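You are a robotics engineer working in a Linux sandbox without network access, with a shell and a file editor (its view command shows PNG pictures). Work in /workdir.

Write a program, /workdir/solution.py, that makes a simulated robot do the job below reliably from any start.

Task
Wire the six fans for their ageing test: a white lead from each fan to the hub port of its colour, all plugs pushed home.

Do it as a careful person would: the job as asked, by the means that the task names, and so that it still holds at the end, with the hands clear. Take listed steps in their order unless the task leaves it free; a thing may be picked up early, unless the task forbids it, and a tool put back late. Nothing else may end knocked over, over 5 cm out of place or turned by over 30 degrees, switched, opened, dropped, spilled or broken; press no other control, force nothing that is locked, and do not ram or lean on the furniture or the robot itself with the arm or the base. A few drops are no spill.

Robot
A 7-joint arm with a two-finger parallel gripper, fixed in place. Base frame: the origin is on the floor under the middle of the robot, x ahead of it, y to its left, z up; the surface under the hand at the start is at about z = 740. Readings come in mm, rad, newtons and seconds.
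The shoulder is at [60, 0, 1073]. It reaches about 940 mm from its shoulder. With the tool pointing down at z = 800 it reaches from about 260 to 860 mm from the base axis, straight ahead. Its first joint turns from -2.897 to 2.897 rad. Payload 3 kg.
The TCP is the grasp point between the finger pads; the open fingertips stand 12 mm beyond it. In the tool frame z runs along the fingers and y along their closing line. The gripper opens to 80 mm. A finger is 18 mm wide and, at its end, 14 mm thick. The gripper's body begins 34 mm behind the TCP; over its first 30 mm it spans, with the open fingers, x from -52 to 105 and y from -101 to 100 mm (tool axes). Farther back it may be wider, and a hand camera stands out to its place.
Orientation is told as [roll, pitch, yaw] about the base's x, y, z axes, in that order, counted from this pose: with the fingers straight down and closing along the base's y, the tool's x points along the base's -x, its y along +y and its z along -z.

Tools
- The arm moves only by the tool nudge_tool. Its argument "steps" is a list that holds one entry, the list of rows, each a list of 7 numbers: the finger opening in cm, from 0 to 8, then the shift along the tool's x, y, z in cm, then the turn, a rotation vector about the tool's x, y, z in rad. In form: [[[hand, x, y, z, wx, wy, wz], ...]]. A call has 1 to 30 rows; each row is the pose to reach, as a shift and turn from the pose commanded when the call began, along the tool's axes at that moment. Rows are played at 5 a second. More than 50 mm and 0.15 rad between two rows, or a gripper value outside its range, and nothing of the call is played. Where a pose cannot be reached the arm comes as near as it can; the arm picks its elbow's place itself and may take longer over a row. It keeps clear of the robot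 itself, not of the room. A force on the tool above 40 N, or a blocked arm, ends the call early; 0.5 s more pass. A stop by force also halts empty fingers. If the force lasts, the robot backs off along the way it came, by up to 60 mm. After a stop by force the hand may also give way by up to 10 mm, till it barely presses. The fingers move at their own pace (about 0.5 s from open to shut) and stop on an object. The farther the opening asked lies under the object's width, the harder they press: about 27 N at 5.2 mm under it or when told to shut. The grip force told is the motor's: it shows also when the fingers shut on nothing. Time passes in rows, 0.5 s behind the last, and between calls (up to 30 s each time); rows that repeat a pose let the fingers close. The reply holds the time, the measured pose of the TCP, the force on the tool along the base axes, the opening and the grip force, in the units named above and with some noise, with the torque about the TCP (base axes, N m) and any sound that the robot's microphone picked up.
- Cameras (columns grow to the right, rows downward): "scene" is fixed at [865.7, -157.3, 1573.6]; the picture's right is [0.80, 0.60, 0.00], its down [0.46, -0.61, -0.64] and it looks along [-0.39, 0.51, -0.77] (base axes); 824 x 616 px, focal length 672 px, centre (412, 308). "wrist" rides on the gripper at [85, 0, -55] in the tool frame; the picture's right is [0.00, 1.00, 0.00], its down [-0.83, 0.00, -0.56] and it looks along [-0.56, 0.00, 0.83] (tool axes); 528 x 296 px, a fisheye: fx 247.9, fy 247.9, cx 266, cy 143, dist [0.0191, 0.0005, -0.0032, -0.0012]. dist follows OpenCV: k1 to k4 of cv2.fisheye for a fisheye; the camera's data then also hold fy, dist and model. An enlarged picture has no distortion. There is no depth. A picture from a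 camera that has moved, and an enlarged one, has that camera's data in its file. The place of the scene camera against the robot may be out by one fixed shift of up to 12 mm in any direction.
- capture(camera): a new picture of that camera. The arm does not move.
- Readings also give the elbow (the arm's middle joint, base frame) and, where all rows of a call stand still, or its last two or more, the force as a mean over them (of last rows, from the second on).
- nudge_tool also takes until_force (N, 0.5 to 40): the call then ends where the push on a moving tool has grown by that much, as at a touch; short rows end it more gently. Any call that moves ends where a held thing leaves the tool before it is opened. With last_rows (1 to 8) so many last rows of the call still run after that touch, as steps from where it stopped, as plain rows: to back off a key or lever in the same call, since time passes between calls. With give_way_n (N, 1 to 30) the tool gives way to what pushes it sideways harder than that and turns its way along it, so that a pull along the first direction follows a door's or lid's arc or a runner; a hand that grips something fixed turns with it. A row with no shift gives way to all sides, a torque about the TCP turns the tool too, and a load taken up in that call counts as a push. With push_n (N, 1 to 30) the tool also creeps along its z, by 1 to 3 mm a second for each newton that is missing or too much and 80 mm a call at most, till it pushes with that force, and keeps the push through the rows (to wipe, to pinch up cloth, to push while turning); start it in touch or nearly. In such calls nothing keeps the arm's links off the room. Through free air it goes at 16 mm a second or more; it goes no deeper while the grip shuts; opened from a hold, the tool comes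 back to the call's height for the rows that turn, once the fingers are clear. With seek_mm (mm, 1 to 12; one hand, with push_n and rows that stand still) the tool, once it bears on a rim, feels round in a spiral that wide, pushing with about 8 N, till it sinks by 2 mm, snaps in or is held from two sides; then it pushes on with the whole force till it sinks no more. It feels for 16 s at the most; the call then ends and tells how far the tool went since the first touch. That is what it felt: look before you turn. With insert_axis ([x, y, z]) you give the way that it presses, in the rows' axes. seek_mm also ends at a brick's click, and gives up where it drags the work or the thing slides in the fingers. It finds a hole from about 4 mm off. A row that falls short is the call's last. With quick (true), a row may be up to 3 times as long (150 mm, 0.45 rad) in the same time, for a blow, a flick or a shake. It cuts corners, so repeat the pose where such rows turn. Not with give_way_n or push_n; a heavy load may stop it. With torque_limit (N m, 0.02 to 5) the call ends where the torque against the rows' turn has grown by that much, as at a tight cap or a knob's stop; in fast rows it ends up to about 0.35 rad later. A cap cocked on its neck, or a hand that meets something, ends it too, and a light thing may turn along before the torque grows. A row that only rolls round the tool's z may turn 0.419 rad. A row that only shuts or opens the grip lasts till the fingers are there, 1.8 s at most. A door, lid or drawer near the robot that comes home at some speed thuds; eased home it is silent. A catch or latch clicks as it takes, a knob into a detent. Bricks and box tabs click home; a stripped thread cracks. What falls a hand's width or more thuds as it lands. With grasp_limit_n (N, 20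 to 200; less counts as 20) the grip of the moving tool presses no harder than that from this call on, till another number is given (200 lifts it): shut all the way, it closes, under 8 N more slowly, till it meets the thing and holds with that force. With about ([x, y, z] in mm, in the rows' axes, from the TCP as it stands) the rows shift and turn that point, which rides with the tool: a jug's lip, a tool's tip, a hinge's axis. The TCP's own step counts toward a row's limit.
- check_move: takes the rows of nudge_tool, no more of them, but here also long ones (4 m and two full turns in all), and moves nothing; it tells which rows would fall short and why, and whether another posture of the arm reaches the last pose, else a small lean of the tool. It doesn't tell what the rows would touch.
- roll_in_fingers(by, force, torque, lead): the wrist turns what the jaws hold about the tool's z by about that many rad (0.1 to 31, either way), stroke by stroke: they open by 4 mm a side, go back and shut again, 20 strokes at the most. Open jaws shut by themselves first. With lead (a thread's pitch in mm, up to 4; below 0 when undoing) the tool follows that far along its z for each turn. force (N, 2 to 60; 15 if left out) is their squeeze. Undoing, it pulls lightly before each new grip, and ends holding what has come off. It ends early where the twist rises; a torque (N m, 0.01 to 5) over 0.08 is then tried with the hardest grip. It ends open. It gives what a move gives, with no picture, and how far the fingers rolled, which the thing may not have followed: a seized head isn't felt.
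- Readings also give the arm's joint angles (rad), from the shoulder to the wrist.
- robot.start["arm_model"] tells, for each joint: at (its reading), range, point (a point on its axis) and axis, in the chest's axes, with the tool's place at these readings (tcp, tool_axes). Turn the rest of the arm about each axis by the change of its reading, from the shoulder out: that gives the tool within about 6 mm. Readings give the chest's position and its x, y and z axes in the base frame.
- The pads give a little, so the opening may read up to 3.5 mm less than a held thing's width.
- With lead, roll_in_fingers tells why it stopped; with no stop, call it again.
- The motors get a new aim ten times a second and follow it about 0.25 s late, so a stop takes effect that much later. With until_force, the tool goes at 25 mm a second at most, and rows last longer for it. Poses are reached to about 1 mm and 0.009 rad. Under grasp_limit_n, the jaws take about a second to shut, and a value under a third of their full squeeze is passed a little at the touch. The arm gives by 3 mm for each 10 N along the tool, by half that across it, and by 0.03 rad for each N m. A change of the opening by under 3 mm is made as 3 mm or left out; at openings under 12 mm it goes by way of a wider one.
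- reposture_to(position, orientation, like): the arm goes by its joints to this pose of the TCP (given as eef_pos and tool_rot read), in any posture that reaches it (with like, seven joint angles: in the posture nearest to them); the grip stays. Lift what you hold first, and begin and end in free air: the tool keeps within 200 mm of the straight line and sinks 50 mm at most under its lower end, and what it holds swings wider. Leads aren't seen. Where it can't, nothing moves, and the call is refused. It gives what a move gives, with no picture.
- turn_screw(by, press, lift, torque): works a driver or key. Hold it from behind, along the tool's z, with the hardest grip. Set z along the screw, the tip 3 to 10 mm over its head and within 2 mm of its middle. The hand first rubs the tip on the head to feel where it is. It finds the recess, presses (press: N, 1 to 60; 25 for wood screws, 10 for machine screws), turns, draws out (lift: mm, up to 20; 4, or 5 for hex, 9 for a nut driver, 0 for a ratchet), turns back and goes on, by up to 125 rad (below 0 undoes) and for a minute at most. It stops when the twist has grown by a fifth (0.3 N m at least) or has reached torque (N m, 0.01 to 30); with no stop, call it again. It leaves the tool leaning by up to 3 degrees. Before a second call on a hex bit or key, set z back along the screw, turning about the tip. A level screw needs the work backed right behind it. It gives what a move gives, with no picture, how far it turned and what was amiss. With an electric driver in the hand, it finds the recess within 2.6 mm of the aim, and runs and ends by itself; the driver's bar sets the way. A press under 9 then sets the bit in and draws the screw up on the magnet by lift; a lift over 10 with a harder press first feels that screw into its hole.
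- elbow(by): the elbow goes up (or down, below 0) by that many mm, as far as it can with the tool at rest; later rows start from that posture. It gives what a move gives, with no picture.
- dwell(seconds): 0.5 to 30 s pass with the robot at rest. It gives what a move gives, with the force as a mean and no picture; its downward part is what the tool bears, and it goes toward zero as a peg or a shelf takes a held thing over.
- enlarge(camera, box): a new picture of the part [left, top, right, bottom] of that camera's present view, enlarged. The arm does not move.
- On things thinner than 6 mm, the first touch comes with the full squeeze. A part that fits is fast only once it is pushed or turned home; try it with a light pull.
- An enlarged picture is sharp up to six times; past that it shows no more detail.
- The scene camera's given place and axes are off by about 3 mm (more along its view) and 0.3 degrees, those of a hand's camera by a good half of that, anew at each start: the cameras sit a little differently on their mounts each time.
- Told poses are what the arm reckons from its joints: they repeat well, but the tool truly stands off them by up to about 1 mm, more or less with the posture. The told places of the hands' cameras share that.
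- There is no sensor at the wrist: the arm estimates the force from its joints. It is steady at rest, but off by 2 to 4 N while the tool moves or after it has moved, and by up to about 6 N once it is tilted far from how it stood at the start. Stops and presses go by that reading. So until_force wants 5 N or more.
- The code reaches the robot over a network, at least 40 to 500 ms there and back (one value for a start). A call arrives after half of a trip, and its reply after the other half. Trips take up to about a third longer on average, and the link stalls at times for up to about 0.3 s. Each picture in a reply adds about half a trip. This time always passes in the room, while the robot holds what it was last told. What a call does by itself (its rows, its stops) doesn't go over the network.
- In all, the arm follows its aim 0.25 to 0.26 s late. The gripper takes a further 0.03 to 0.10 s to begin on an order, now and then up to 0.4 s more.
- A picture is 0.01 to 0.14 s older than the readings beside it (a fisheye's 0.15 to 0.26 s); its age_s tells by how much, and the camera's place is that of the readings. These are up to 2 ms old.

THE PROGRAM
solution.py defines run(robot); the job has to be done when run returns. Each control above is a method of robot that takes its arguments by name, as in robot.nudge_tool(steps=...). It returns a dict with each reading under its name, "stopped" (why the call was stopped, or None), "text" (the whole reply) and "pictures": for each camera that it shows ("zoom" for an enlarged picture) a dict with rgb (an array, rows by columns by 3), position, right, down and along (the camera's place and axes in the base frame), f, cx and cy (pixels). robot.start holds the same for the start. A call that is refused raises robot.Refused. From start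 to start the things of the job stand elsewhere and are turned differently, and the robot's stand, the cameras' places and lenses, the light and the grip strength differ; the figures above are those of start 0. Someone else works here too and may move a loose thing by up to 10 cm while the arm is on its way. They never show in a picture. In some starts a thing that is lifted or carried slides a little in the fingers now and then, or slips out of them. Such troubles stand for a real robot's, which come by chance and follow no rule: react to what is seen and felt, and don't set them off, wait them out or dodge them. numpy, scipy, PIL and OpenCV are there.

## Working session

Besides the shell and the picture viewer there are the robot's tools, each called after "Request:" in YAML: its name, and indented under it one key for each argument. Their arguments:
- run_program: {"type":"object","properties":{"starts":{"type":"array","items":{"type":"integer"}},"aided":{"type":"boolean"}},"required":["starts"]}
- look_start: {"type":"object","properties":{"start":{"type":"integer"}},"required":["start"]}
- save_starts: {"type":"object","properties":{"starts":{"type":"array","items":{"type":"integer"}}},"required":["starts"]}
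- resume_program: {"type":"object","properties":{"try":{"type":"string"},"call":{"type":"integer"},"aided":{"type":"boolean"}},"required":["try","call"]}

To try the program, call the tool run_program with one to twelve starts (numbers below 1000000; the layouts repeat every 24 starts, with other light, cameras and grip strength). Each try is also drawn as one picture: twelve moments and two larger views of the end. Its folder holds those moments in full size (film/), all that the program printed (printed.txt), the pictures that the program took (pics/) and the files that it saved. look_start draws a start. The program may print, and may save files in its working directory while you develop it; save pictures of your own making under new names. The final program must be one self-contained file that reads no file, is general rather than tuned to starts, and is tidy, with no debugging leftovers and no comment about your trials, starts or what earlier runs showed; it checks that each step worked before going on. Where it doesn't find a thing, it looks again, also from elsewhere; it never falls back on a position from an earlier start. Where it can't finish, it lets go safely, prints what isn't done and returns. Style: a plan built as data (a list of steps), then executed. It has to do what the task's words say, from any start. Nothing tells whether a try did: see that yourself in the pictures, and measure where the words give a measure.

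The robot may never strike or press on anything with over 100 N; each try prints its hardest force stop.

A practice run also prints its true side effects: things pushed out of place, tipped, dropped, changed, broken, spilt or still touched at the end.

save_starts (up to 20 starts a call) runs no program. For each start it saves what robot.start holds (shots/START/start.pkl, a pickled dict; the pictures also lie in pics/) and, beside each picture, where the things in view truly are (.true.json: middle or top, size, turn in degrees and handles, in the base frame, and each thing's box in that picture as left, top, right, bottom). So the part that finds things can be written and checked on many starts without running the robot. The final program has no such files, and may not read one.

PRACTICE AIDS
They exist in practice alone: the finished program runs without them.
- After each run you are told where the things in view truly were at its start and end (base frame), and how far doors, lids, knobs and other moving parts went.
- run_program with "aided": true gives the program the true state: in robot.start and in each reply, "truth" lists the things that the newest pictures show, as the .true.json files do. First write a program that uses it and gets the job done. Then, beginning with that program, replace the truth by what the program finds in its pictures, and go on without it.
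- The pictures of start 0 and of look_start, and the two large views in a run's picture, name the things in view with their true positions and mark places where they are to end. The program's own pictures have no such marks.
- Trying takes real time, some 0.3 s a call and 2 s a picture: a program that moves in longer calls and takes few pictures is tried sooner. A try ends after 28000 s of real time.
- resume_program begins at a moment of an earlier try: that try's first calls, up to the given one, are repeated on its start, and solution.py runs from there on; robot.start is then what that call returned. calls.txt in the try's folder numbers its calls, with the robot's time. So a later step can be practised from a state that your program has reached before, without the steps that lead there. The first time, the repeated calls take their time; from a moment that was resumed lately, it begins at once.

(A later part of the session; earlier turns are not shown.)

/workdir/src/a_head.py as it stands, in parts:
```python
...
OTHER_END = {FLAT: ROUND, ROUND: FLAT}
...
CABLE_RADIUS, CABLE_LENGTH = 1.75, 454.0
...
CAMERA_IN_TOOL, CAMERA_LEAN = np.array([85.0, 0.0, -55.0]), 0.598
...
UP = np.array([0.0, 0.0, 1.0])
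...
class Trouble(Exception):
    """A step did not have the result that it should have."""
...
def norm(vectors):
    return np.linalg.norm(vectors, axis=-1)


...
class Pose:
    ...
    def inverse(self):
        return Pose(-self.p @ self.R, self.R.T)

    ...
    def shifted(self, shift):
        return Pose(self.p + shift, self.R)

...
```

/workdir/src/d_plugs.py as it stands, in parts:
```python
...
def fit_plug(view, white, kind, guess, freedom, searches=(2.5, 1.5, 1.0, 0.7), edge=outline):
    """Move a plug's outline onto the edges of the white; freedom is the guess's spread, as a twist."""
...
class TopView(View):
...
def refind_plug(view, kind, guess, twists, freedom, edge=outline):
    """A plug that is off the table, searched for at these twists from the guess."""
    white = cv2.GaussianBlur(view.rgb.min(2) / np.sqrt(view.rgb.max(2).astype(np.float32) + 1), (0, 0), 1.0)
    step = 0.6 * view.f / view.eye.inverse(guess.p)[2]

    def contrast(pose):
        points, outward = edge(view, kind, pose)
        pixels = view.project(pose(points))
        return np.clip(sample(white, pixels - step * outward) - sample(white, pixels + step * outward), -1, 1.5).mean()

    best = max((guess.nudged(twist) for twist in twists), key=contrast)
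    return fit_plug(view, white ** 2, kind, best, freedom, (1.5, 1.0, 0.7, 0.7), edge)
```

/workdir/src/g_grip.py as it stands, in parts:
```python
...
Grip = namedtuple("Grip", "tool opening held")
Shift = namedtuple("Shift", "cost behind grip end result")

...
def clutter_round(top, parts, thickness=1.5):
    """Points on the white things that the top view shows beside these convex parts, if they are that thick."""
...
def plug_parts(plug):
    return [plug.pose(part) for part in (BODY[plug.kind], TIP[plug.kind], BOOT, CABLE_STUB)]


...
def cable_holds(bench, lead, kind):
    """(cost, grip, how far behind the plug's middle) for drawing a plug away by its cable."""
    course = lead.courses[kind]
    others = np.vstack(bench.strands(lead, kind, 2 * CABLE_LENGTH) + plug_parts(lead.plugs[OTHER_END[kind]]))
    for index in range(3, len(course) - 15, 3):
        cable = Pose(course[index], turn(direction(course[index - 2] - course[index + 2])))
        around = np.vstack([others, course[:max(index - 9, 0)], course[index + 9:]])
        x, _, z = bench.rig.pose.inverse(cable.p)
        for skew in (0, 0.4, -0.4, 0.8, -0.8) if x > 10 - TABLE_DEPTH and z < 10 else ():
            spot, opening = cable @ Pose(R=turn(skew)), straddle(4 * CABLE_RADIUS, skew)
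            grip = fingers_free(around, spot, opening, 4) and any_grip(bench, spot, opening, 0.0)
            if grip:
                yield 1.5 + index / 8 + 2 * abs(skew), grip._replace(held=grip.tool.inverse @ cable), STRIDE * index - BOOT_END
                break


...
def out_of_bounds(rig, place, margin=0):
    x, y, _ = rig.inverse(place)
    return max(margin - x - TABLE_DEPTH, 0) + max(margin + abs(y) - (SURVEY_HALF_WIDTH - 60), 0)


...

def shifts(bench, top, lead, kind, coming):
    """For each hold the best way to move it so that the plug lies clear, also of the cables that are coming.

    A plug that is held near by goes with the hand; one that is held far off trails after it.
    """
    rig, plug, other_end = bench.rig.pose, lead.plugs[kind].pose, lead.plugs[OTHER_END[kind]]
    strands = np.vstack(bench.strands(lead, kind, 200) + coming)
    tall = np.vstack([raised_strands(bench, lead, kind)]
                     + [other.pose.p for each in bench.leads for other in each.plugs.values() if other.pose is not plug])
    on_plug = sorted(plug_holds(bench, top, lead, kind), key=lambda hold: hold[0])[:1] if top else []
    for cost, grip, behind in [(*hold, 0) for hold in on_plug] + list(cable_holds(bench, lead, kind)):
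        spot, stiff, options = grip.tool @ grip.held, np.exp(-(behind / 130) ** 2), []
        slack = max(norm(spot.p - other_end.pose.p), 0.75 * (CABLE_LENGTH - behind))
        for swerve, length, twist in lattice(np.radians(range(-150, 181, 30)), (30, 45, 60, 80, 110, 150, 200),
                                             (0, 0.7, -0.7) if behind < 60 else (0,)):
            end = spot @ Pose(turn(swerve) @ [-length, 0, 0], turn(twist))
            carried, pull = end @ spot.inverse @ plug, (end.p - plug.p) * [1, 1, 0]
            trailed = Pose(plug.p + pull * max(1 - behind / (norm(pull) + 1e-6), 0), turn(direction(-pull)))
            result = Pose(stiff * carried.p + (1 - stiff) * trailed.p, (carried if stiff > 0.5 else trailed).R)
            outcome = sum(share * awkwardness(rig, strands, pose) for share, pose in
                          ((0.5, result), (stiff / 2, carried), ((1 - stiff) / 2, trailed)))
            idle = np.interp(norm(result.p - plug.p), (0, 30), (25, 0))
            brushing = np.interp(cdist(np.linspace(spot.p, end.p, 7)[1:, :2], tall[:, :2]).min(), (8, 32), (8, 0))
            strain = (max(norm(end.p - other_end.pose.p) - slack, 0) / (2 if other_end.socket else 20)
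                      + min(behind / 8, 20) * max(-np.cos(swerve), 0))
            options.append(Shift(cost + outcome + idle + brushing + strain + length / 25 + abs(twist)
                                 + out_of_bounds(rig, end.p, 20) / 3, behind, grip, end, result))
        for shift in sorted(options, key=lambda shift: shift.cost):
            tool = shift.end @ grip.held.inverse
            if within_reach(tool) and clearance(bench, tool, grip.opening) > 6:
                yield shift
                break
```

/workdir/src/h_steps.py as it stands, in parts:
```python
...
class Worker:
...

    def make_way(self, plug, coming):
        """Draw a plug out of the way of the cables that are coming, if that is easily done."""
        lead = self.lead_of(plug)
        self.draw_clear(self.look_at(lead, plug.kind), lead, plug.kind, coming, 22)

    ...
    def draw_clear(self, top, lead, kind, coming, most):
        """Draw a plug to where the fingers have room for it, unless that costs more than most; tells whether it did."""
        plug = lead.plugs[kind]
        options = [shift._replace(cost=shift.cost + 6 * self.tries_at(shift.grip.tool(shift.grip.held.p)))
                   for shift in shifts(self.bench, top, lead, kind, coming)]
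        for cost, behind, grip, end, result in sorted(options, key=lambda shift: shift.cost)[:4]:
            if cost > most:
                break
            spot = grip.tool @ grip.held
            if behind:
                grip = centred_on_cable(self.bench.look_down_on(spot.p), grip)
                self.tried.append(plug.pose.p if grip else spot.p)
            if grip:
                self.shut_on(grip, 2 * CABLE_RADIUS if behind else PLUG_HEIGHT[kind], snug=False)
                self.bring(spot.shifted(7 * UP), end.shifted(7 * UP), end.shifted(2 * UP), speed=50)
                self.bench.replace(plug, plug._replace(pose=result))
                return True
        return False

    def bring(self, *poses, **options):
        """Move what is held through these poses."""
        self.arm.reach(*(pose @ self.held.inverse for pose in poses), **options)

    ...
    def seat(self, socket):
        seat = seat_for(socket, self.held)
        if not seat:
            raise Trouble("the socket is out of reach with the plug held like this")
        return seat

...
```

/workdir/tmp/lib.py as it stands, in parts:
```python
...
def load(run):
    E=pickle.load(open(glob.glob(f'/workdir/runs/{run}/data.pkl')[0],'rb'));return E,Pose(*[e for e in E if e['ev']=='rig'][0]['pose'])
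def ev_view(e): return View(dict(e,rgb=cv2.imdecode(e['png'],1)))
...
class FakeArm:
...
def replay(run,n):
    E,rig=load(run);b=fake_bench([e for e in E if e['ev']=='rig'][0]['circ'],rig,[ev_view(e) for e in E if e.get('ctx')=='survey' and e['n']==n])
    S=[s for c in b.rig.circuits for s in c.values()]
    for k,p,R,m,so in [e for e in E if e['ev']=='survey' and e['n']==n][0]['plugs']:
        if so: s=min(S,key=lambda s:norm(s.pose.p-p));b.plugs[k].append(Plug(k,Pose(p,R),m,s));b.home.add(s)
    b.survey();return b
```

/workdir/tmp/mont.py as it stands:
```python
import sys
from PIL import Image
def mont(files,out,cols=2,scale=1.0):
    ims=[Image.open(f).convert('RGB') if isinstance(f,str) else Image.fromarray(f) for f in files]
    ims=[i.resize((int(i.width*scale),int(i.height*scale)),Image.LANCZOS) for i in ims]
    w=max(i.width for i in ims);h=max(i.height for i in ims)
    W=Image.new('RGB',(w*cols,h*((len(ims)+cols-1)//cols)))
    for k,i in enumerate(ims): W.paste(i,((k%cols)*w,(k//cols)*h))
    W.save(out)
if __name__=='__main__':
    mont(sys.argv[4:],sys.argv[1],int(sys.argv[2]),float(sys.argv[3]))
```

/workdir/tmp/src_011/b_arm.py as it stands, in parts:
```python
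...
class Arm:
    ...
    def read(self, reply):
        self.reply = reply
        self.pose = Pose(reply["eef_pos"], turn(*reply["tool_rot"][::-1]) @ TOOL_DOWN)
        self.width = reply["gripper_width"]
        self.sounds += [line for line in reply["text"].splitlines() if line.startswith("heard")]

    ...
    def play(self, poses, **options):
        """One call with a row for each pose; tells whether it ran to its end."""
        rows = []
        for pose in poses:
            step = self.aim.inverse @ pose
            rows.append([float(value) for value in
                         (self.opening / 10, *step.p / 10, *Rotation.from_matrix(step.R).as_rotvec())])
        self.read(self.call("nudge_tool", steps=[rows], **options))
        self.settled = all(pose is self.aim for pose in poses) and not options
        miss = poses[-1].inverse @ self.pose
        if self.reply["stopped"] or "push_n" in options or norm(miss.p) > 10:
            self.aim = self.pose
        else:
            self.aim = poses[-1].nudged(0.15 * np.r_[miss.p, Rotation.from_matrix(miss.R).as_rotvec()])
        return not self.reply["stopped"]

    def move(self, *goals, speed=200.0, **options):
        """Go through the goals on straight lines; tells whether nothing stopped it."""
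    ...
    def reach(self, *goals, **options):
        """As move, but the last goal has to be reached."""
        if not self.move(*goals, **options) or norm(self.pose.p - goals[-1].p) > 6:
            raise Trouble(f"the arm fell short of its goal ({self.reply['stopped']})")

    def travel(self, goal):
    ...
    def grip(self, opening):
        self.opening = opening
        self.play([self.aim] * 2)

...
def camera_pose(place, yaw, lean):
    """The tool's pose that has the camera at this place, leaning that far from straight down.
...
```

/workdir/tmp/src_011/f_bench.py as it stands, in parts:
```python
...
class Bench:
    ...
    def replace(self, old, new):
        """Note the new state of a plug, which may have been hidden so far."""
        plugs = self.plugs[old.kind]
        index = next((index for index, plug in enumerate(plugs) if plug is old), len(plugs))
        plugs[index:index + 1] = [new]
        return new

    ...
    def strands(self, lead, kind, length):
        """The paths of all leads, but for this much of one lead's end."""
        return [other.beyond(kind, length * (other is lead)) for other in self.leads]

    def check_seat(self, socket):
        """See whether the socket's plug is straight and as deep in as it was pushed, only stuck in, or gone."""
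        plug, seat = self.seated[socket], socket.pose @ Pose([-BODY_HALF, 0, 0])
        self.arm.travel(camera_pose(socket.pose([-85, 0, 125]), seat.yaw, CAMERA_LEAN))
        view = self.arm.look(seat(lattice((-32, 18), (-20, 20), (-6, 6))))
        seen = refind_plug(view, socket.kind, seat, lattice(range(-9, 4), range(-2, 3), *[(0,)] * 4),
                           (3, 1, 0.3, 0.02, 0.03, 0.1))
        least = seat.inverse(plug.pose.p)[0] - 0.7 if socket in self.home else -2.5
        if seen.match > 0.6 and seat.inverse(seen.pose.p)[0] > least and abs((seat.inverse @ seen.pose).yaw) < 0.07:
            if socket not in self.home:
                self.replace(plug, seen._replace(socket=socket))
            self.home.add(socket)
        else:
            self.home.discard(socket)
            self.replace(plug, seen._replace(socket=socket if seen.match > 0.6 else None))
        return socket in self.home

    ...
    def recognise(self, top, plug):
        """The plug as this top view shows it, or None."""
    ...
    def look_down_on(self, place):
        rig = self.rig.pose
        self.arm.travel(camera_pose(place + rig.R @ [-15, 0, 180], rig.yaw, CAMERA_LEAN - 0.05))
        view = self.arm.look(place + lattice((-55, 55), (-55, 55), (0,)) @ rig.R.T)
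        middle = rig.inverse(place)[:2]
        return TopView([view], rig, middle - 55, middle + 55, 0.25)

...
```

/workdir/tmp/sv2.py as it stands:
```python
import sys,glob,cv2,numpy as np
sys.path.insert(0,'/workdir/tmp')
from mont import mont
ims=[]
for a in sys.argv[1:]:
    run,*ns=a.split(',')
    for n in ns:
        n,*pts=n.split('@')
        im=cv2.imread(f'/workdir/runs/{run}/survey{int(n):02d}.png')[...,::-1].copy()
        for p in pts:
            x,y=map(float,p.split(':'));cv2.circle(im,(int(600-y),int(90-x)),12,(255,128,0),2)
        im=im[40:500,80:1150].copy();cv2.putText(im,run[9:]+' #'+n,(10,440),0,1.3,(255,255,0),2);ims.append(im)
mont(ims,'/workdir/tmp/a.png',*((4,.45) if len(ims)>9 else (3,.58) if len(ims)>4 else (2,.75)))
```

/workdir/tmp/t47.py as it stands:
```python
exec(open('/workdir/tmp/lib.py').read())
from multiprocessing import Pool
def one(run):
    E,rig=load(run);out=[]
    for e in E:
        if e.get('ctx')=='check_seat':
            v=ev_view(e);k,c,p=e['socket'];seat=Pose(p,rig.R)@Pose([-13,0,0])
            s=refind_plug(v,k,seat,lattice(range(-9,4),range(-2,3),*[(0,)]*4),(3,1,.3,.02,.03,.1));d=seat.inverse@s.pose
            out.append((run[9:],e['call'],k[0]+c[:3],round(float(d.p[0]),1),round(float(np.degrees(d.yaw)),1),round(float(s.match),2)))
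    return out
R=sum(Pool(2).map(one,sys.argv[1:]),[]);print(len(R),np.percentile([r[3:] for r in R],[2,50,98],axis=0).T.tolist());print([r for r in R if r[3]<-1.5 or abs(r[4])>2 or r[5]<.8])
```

View /workdir/tmp/a.png

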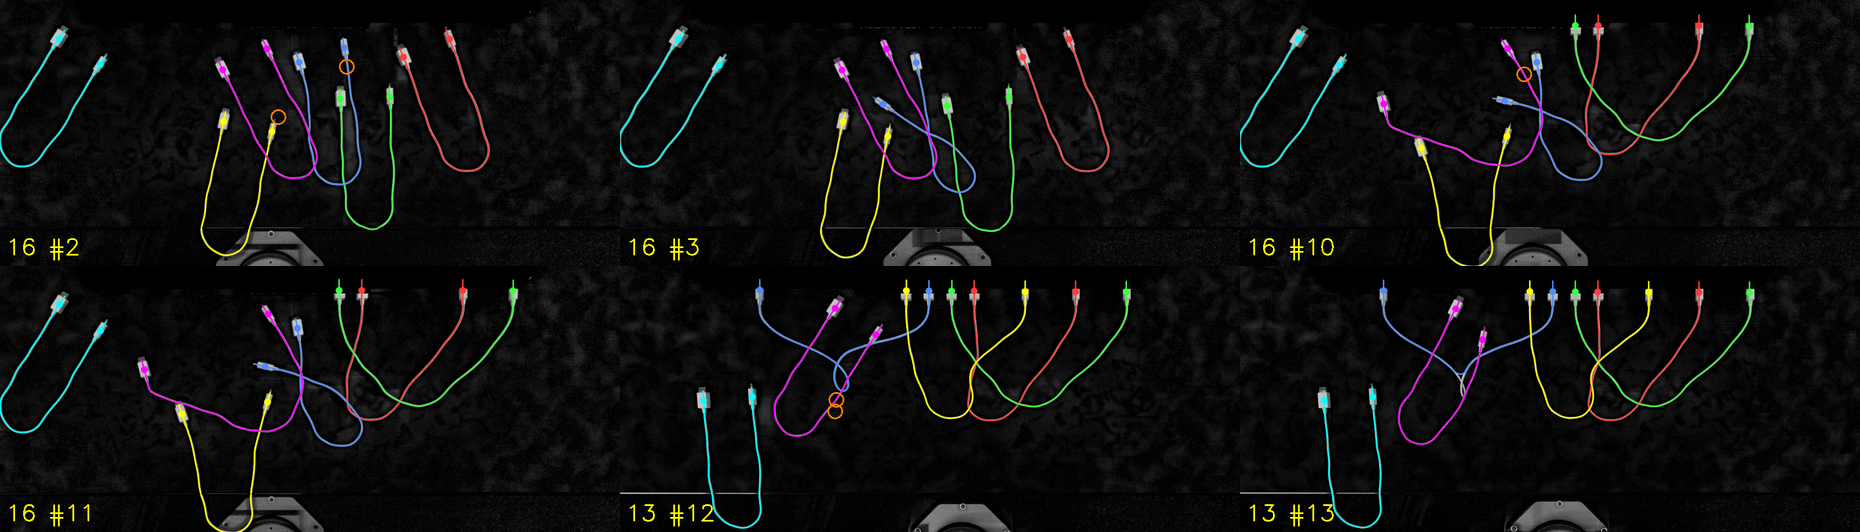

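```bash
cd /workdir && awk '/survey 36 /{f=1} /survey 40 /{f=0} f' runs/012_start5/log.txt | cut -c1-210 | head -70; python3 tmp/sv2.py 012_start5,20,21,35,36,37,38
```

```text
1432   973 survey 36 [6, 6] sure [157, 37, 37, 75, 75, 152] len [484, 480, 448, 404, 368, 480]
1432   973 PLAN ora:r-200
1432   973 take round orange
1436   980 draw_clear
1436   980 SHIFTS 1 plug [ -32 -199] | 15 b35 [ -94 -307]
1438   982   grip [ -63.5 -216.8   13.5] [ -0.  -11.5  22.8] open 13.0 stretch 654
1441   986    c953 until_force tcp [ -63.3 -216.7   16.8] [ -0.  -11.4  22.8] miss [0.2 0.  0.3] F [ 1.1 -0.6  1.3] w 12.8 0.1 
1443   987    c954 until_force tcp [ -63.3 -216.5   14. ] [ -0.  -11.5  22.8] miss [0.2 0.3 0.5] F [ 0.6 -0.4  1. ] w 12.8 0.0 
1445   988    c955  tcp [ -63.3 -216.5   14. ] [ -0.  -11.5  22.8] miss [0.1 0.2 0.4] F [ 0.5 -0.4  0.6] w 2.0 29.5 
1453   992    c956  plug [-122.1 -301.     6. ] [  0.   -0.2 -16.8] miss [4.9 4.3 2.3] F [11.9  7.7  4.2] w 1.8 29.2 
1453   992 TROUBLE draw_clear the arm fell short of its goal (None)
1453   992 let_go
1473   998    c959  tcp [-158.6   -7.5  421. ] [ 0.2 17.1 -0.5] miss [-3.7 -7.5 -1.4] F [-0.1  0.2 -0.6] w 13.0 0.0 heard: pop
1473   998 TROUBLE survey the arm fell short of its goal (None)
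1473   998 let_go
1473   998 inspect
1484  1002 TROUBLE check_seat the arm fell short of its goal (None)
1484  1002 let_go
1509  1005 survey 38 [6, 6] sure [153, 32, 32, 68, 68, 149] len [488, 456, 480, 404, 492, 484]
1509  1005 PLAN ora:r-304
1509  1005 take round orange
1531  1012 draw_clear
1532  1012 SHIFTS 14 plug [ -71 -289] | 5 b0 [-100 -342] | 15 b215 [-109 -225] | 15 b191 [-106 -222]
1532  1012   grip [ -67.3 -291.3   16.4] [  0.   -5.7 -29.5] open 17.0 stretch 691
1539  1017    c975 until_force tcp [ -69.9 -293.6   17.9] [  0.2  -5.5 -29.6] miss [-2.6 -2.3 -1.5] F [-0.2  0.9  0.8] w 16.9 0.2 
1540  1018    c976 until_force tcp [ -69.2 -293.7   15.8] [  0.2  -5.6 -29.6] miss [-1.9 -2.4 -0.6] F [ 0.9 -1.1  1.8] w 16.9 0.1 
1542  1019    c977  tcp [ -69.3 -293.9   15.9] [ -0.1  -5.7 -29.6] miss [-1.7 -2.2 -0.4] F [ 0.4 -1.4  0.6] w 9.7 29.4 
1548  1022    c978  plug [ -97.1 -345.6    7.2] [ -0.1   0.1 -29.7] miss [-1.2 -1.5 -0.6] F [1.3 0.6 1.7] w 9.7 29.2 
1548  1022 TROUBLE take the plug first had to be drawn clear
1548  1022 let_go
1561  1028 survey 39 [6, 6] sure [150, 30, 30, 63, 63, 149] len [484, 464, 480, 408, 488, 480]
1561  1028 PLAN ora:r-345
1561  1028 take round orange
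1564  1034   grip [-105.7 -338.9   14.9] [ -0.  -17.2 -37.9] open 23.0 stretch 656
1567  1038    c995 until_force tcp [-105.5 -338.7   17.4] [ -0.2 -17.1 -37.9] miss [ 0.2  0.2 -0.5] F [ 1.5 -1.2  0.6] w 22.7 0.0 
1567  1040    c996 until_force tcp [-105.4 -338.5   15. ] [ -0.2 -17.1 -37.9] miss [0.3 0.4 0.1] F [ 1.2 -0.8  0.8] w 22.7 0.1 
1568  1041    c997  tcp [-105.4 -338.5   15. ] [ -0.2 -17.1 -37.9] miss [0.3 0.3 0.1] F [ 1.2 -0.6  0.9] w 9.7 28.8 
1568  1041 carry
1575  1044    c998  plug [ -72.4 -330.    61.5] [-17.2  -0.2   0.1] miss [-0.2  0.1 -0.5] F [ 0.8 -0.4  1.3] w 9.7 29.4 
1575  1044 push_home
1576  1044    c999  plug [ -72.8 -329.9   61.6] [-17.1  -0.2   0.2] miss [-0.5  0.1 -0.3] F [ 0.6 -0.1  1.2] w 9.7 29.1 
1580  1046    c1001  plug [ -33.4 -330.7   42.7] [-17.2  -0.2   0. ] miss [-0.2 -0.7  0.7] F [ 1.8 -0.9  0.5] w 9.7 29.2 
1583  1047    c1002 until_force plug [ -23.  -329.5   41.6] [-17.2  -0.2   0.1] miss [-0.8  0.6 -0.4] F [ 1.5 -0.1  0.6] w 9.7 29.3 
1590  1051    c1003 until_force plug [ -12.  -329.4   41.7] [-16.9   0.4   0.2] miss [-6.6  0.6 -0.2] F [-2.8  1.4  1.1] w 9.7 29.3 heard: snap | stopped in row 15: TOUCH
1591  1052    c1004  plug [ -11.9 -329.4   41.6] [-16.9   0.    0.2] miss [ 0.   0.  -0.2] F [-4.   2.9  1.6] w 9.7 29.0 
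1591  1052 let_go
1593  1054 check_seat
1595  1057 let_go[ WARN:0@0.114] global loadsave.cpp:275 findDecoder imread_('/workdir/runs/012_start5/survey37.png'): can't open/read file: check file path/integrity
Traceback (most recent call last):
  File "/workdir/tmp/sv2.py", line 9, in <module>
    im=cv2.imread(f'/workdir/runs/{run}/survey{int(n):02d}.png')[...,::-1].copy()
       ~~~~~~~~~~~~~~~~~~~~~~~~~~~~~~~~~~~~~~~~~~~~~~~~~~~~~~~~~^^^^^^^^^^
TypeError: 'NoneType' object is not subscriptable
```

View /workdir/tmp/a.png

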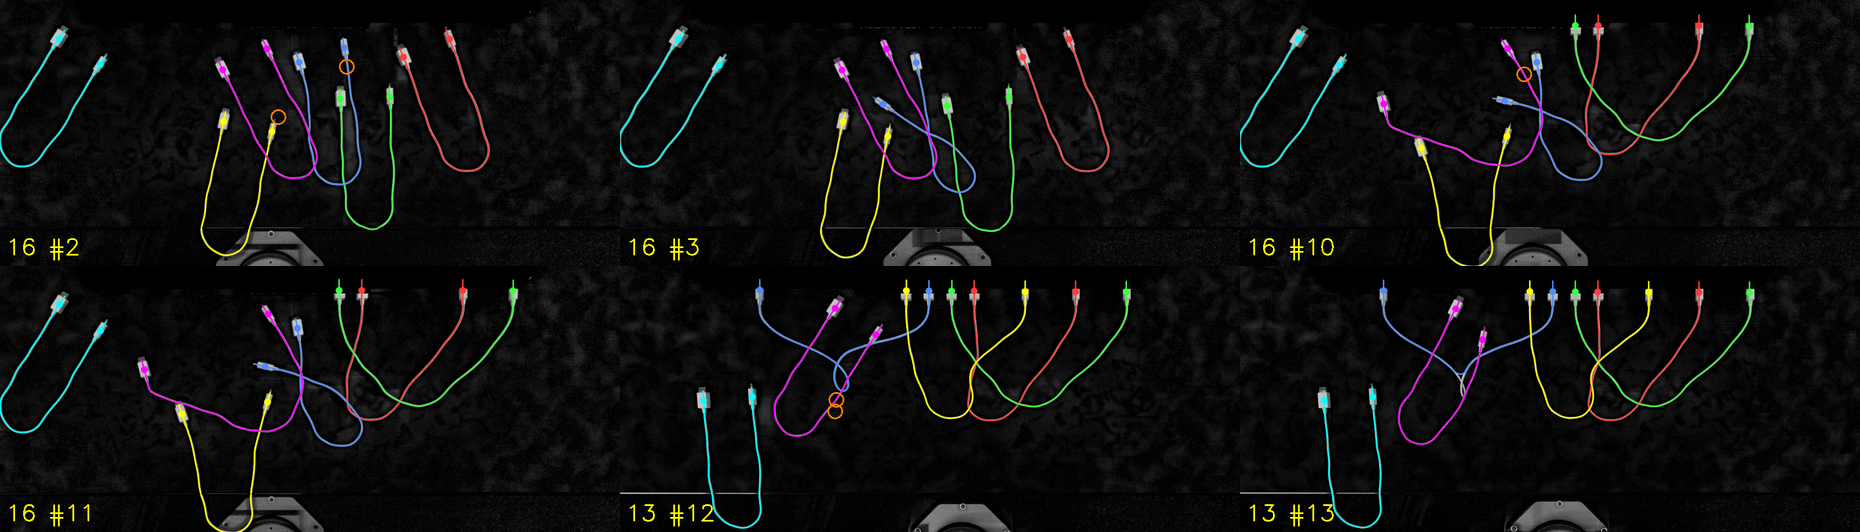

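```bash
cd /workdir && ls runs/012_start5 | grep -v survey; grep -E "^ *(95[4-9]|96[0-2])\b" runs/012_start5/calls.txt | cut -c1-400; python3 tmp/sv2.py 012_start5,20,21,35,36,38,39
```

```text
calls.txt
data.pkl
film
film.png
log.txt
pics
printed.txt
solution.py
954 987.3 s nudge_tool
955 988.5 s nudge_tool
956 991.6 s nudge_tool
957 993.7 s nudge_tool
958 994.9 s nudge_tool
959 998.4 s nudge_tool
960 1001.5 s nudge_tool
961 1004.5 s nudge_tool
962 1005.2 s nudge_tool
```

View /workdir/tmp/a.png

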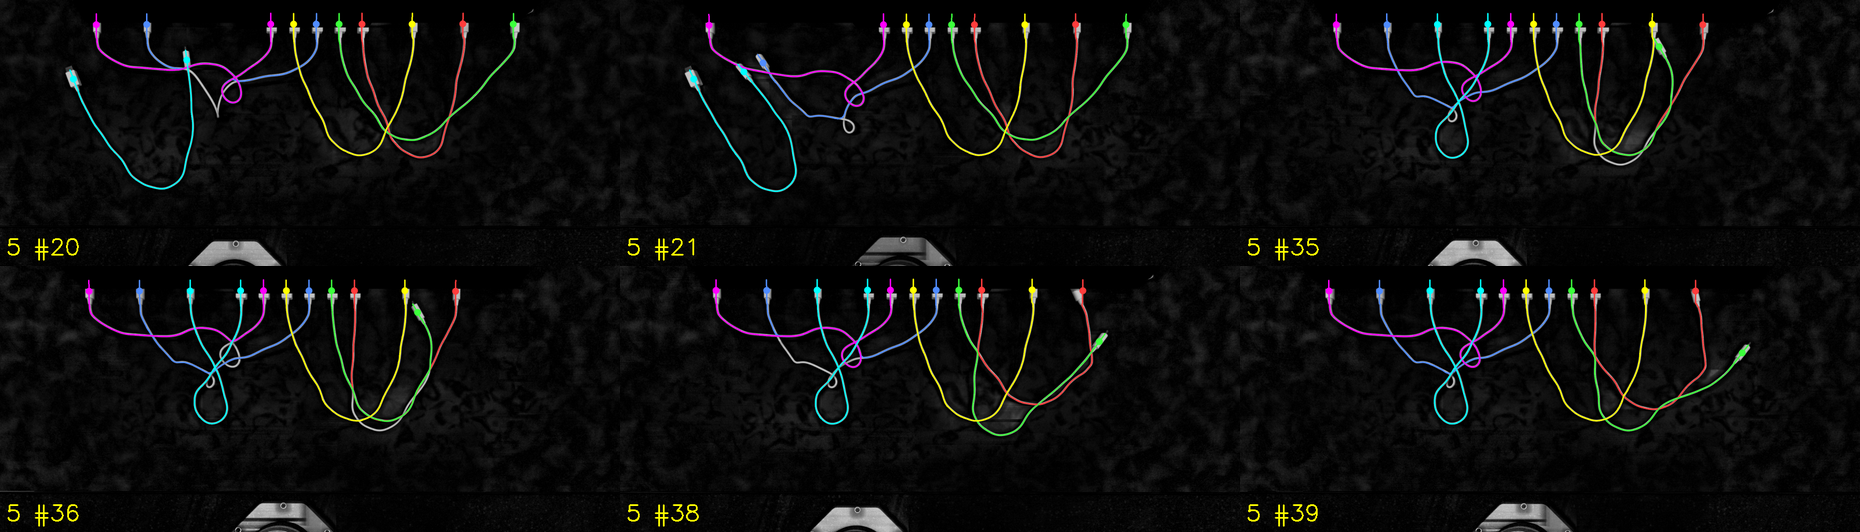

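```bash
cd /workdir && cp -r src tmp/src_012 && python3 - <<'E'
import re
def sub(f,a,b):
    s=open('src/'+f).read();assert s.count(a)==1,(f,a,s.count(a));open('src/'+f,'w').write(s.replace(a,b))
sub('b_arm.py','''        if self.reply["stopped"] or "push_n" in options or norm(miss.p) > 10:''',
'''        if self.reply["stopped"] or norm(miss.p) > 2 + 0.5 * norm(self.reply["ft_force"]):''')
sub('b_arm.py','''        if not self.move(*goals, **options) or norm(self.pose.p - goals[-1].p) > 6:
            raise Trouble(f"the arm fell short of its goal ({self.reply['stopped']})")
''','''        for way, tolerance in ((goals, 2.5), (goals[-1:], 6)):
            if not self.move(*way, **options):
                break
            if norm(self.pose.p - goals[-1].p) < tolerance:
                return
        raise Trouble(f"the arm fell short of its goal ({self.reply['stopped'] or 'it was held back'})")
''')
sub('d_plugs.py','''    return fit_plug(view, white ** 2, kind, best, freedom, (1.5, 1.0, 0.7, 0.7), edge)''',
'''    plug = fit_plug(view, white ** 2, kind, best, freedom, (1.5, 1.0, 0.7, 0.7), edge)
    return plug if contrast(plug.pose) > 0.6 else plug._replace(match=0.0)''')
sub('f_bench.py','camera_pose(socket.pose([-85, 0, 125]), seat.yaw, CAMERA_LEAN)','camera_pose(socket.pose([-90, 0, 125]), seat.yaw, CAMERA_LEAN + 0.2)')
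sub('g_grip.py','''    others = np.vstack(bench.strands(lead, kind, 2 * CABLE_LENGTH) + plug_parts(lead.plugs[OTHER_END[kind]]))
''','''    white = clutter_round(bench.top, [])
    others = np.vstack(bench.strands(lead, kind, 2 * CABLE_LENGTH) + plug_parts(lead.plugs[OTHER_END[kind]])
                       + [white[cdist(white, course).min(1) > 7]])
''')
sub('g_grip.py','''def shifts(bench, top, lead, kind, coming):''','''def closing_in(points, start, end, wide):
    """From 0 for a straight way that stays wide of the points or leads off them to 1 for one that crosses them."""
    gaps = cdist(np.linspace(start, end, 25)[:, :2], points[:, :2]).min(1, initial=wide)
    return 1 - gaps.min() / (gaps[0] + 1e-6)


def shifts(bench, top, lead, kind, coming):''')
sub('g_grip.py','''    on_plug = sorted(''','''    wired = np.vstack([other.path[:0 if other.loose or other is lead else None] for other in bench.leads])
    on_plug = sorted(''')
sub('g_grip.py','''            strain = (max(''','''            brushing += 30 * closing_in(wired, spot.p, end.p, 28)
            strain = (max(''')
sub('h_steps.py','''                self.bring(spot.shifted(7 * UP), end.shifted(7 * UP), end.shifted(2 * UP), speed=50)
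                self.bench.replace(plug, plug._replace(pose=result))
''','''                self.bring(spot.shifted(12 * UP), end.shifted(12 * UP), speed=25, until_force=9)
                self.arm.move(end.shifted(4 * UP) @ self.held.inverse, speed=4, until_force=7)
                self.bench.replace(plug, plug._replace(pose=result))
''')
E
cat > tmp/t49.py <<'E'
exec(open('/workdir/tmp/lib.py').read())
for a in sys.argv[1:]:
    run,n,kind,x,y=a.split(',');n=int(n);b=replay(run,n);E,rig=load(run)
    lead=min(b.leads,key=lambda l:norm(rig.inverse(l.plugs[kind].pose.p)[:2]-[float(x),float(y)]))
    e=[e for e in E if e.get('ctx') in('take','make_way') and e['n']==n][0];b.arm=FakeArm([ev_view(e)])
    top=b.look_down_on(lead.plugs[kind].pose.p);seen=b.recognise(top,lead.plugs[kind])
    if seen: lead.plugs[kind]=b.replace(lead.plugs[kind],seen)
    t=time.time();o=sorted(shifts(b,top if seen else None,lead,kind,[]),key=lambda s:s.cost);q=lambda p:rig.inverse(p.p)[:2].round().astype(int)
    print(a,len(o),'%.1fs'%(time.time()-t),*['| %.0f b%d %s->%s res %s'%(s.cost,s.behind,q(s.grip.tool@s.grip.held),q(s.end),q(s.result)) for s in o[:3]])
E
python3 tmp/t49.py 012_start12,11,flat,-86,-202 012_start9,15,round,-154,-185 012_start5,36,round,-32,-199 012_start5,20,round,-50,195 012_start13,12,round,-69,77; timeout 400 python3 tmp/t47.py 012_start5 012_start9 012_start12
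```

```text
012_start12,11,flat,-86,-202 28 1.7s | 14 b47 [-130 -189]->[-172 -174] res [-128 -187] | 16 b0 [ -77 -205]->[-128 -174] res [-138 -178] | 17 b155 [-228 -146]->[-302 -116] res [-159 -173]
012_start9,15,round,-154,-185 20 1.1s | 9 b0 [-144 -185]->[-169 -169] res [-177 -163] | 14 b83 [-235 -173]->[-262 -137] res [-182 -156] | 16 b95 [-246 -168]->[-271 -131] res [-182 -157]
012_start5,36,round,-32,-199 1 0.3s | 35 b35 [ -61 -218]->[ -84 -200] res [ -56 -182]
012_start5,20,round,-50,195 31 1.3s | 6 b71 [-123  190]->[-203  188] res [-135  195] | 7 b83 [-135  190]->[-215  188] res [-135  195] | 7 b95 [-147  189]->[-227  182] res [-134  190]
012_start13,12,round,-69,77 24 1.6s | 11 b131 [-182  148]->[-242  152] res [-124   93] | 12 b143 [-192  155]->[-266  126] res [-132   78] | 13 b155 [-201  163]->[-277  139] res [-133   85]
138 [[-0.9, 0.5, 1.0], [-0.32599999999999996, -0.1, 0.6259999999999991], [0.0, 1.0, 1.0]]
[('5', 273, 'rora', -0.1, 0.0, 0.75), ('5', 528, 'rgre', -0.9, -1.5, 0.0), ('5', 677, 'rora', -0.0, -0.1, 0.57), ('5', 1009, 'rora', 0.5, 0.2, 0.76), ('5', 1022, 'rora', 1.0, 0.2, 0.75), ('5', 1025, 'ryel', -1.2, 3.7, 0.0), ('5', 1185, 'rora', 1.0, 0.5, 0.77), ('5', 1198, 'rora', 0.9, 0.4, 0.73), ('9', 367, 'ryel', -1.0, 0.7, 0.0), ('9', 373, 'fyel', 0.5, 0.6, 0.0), ('12', 275, 'ryel', -0.4, 0.9, 0.0)]
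```

```bash
cd /workdir && python3 - <<'E'
def sub(f,a,b):
    s=open('src/'+f).read();assert s.count(a)==1,(f,a,s.count(a));open('src/'+f,'w').write(s.replace(a,b))
sub('g_grip.py','"cost behind grip end result"','"cost behind grip lift end result"')
sub('g_grip.py','''            brushing += 30 * closing_in(wired, spot.p, end.p, 28)
''','''            crossing = closing_in(wired, spot.p, end.p, 30)
''')
sub('g_grip.py','''            options.append(Shift(cost + outcome + idle + brushing + strain + length / 25 + abs(twist)
                                 + out_of_bounds(rig, end.p, 20) / 3, behind, grip, end, result))
''','''            total = (cost + outcome + idle + brushing + 16 * crossing + strain + length / 25 + abs(twist)
                     + out_of_bounds(rig, end.p, 20) / 3)
            options.append(Shift(total, behind, grip, (12 if crossing < 0.3 else 52) * UP, end, result))
''')
sub('h_steps.py','for cost, behind, grip, end, result in','for cost, behind, grip, lift, end, result in')
sub('h_steps.py','self.bring(spot.shifted(12 * UP), end.shifted(12 * UP), speed=25, until_force=9)','self.bring(spot.shifted(lift), end.shifted(lift), end.shifted(12 * UP), speed=25, until_force=9)')
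E
python3 tmp/t49.py 012_start12,11,flat,-86,-202 012_start9,15,round,-154,-185 012_start5,36,round,-32,-199; cat src/[a-z]_*.py > solution.py; python3 -c "import solution"
```

```text
012_start12,11,flat,-86,-202 28 1.7s | 14 b47 [-130 -189]->[-172 -174] res [-128 -187] | 15 b0 [ -77 -205]->[-128 -174] res [-138 -178] | 17 b155 [-228 -146]->[-302 -116] res [-159 -173]
012_start9,15,round,-154,-185 20 1.3s | 9 b0 [-144 -185]->[-169 -169] res [-177 -163] | 14 b83 [-235 -173]->[-262 -137] res [-182 -156] | 16 b95 [-246 -168]->[-271 -131] res [-182 -157]
012_start5,36,round,-32,-199 1 0.2s | 30 b35 [ -61 -218]->[-127 -305] res [ -94 -307]
```

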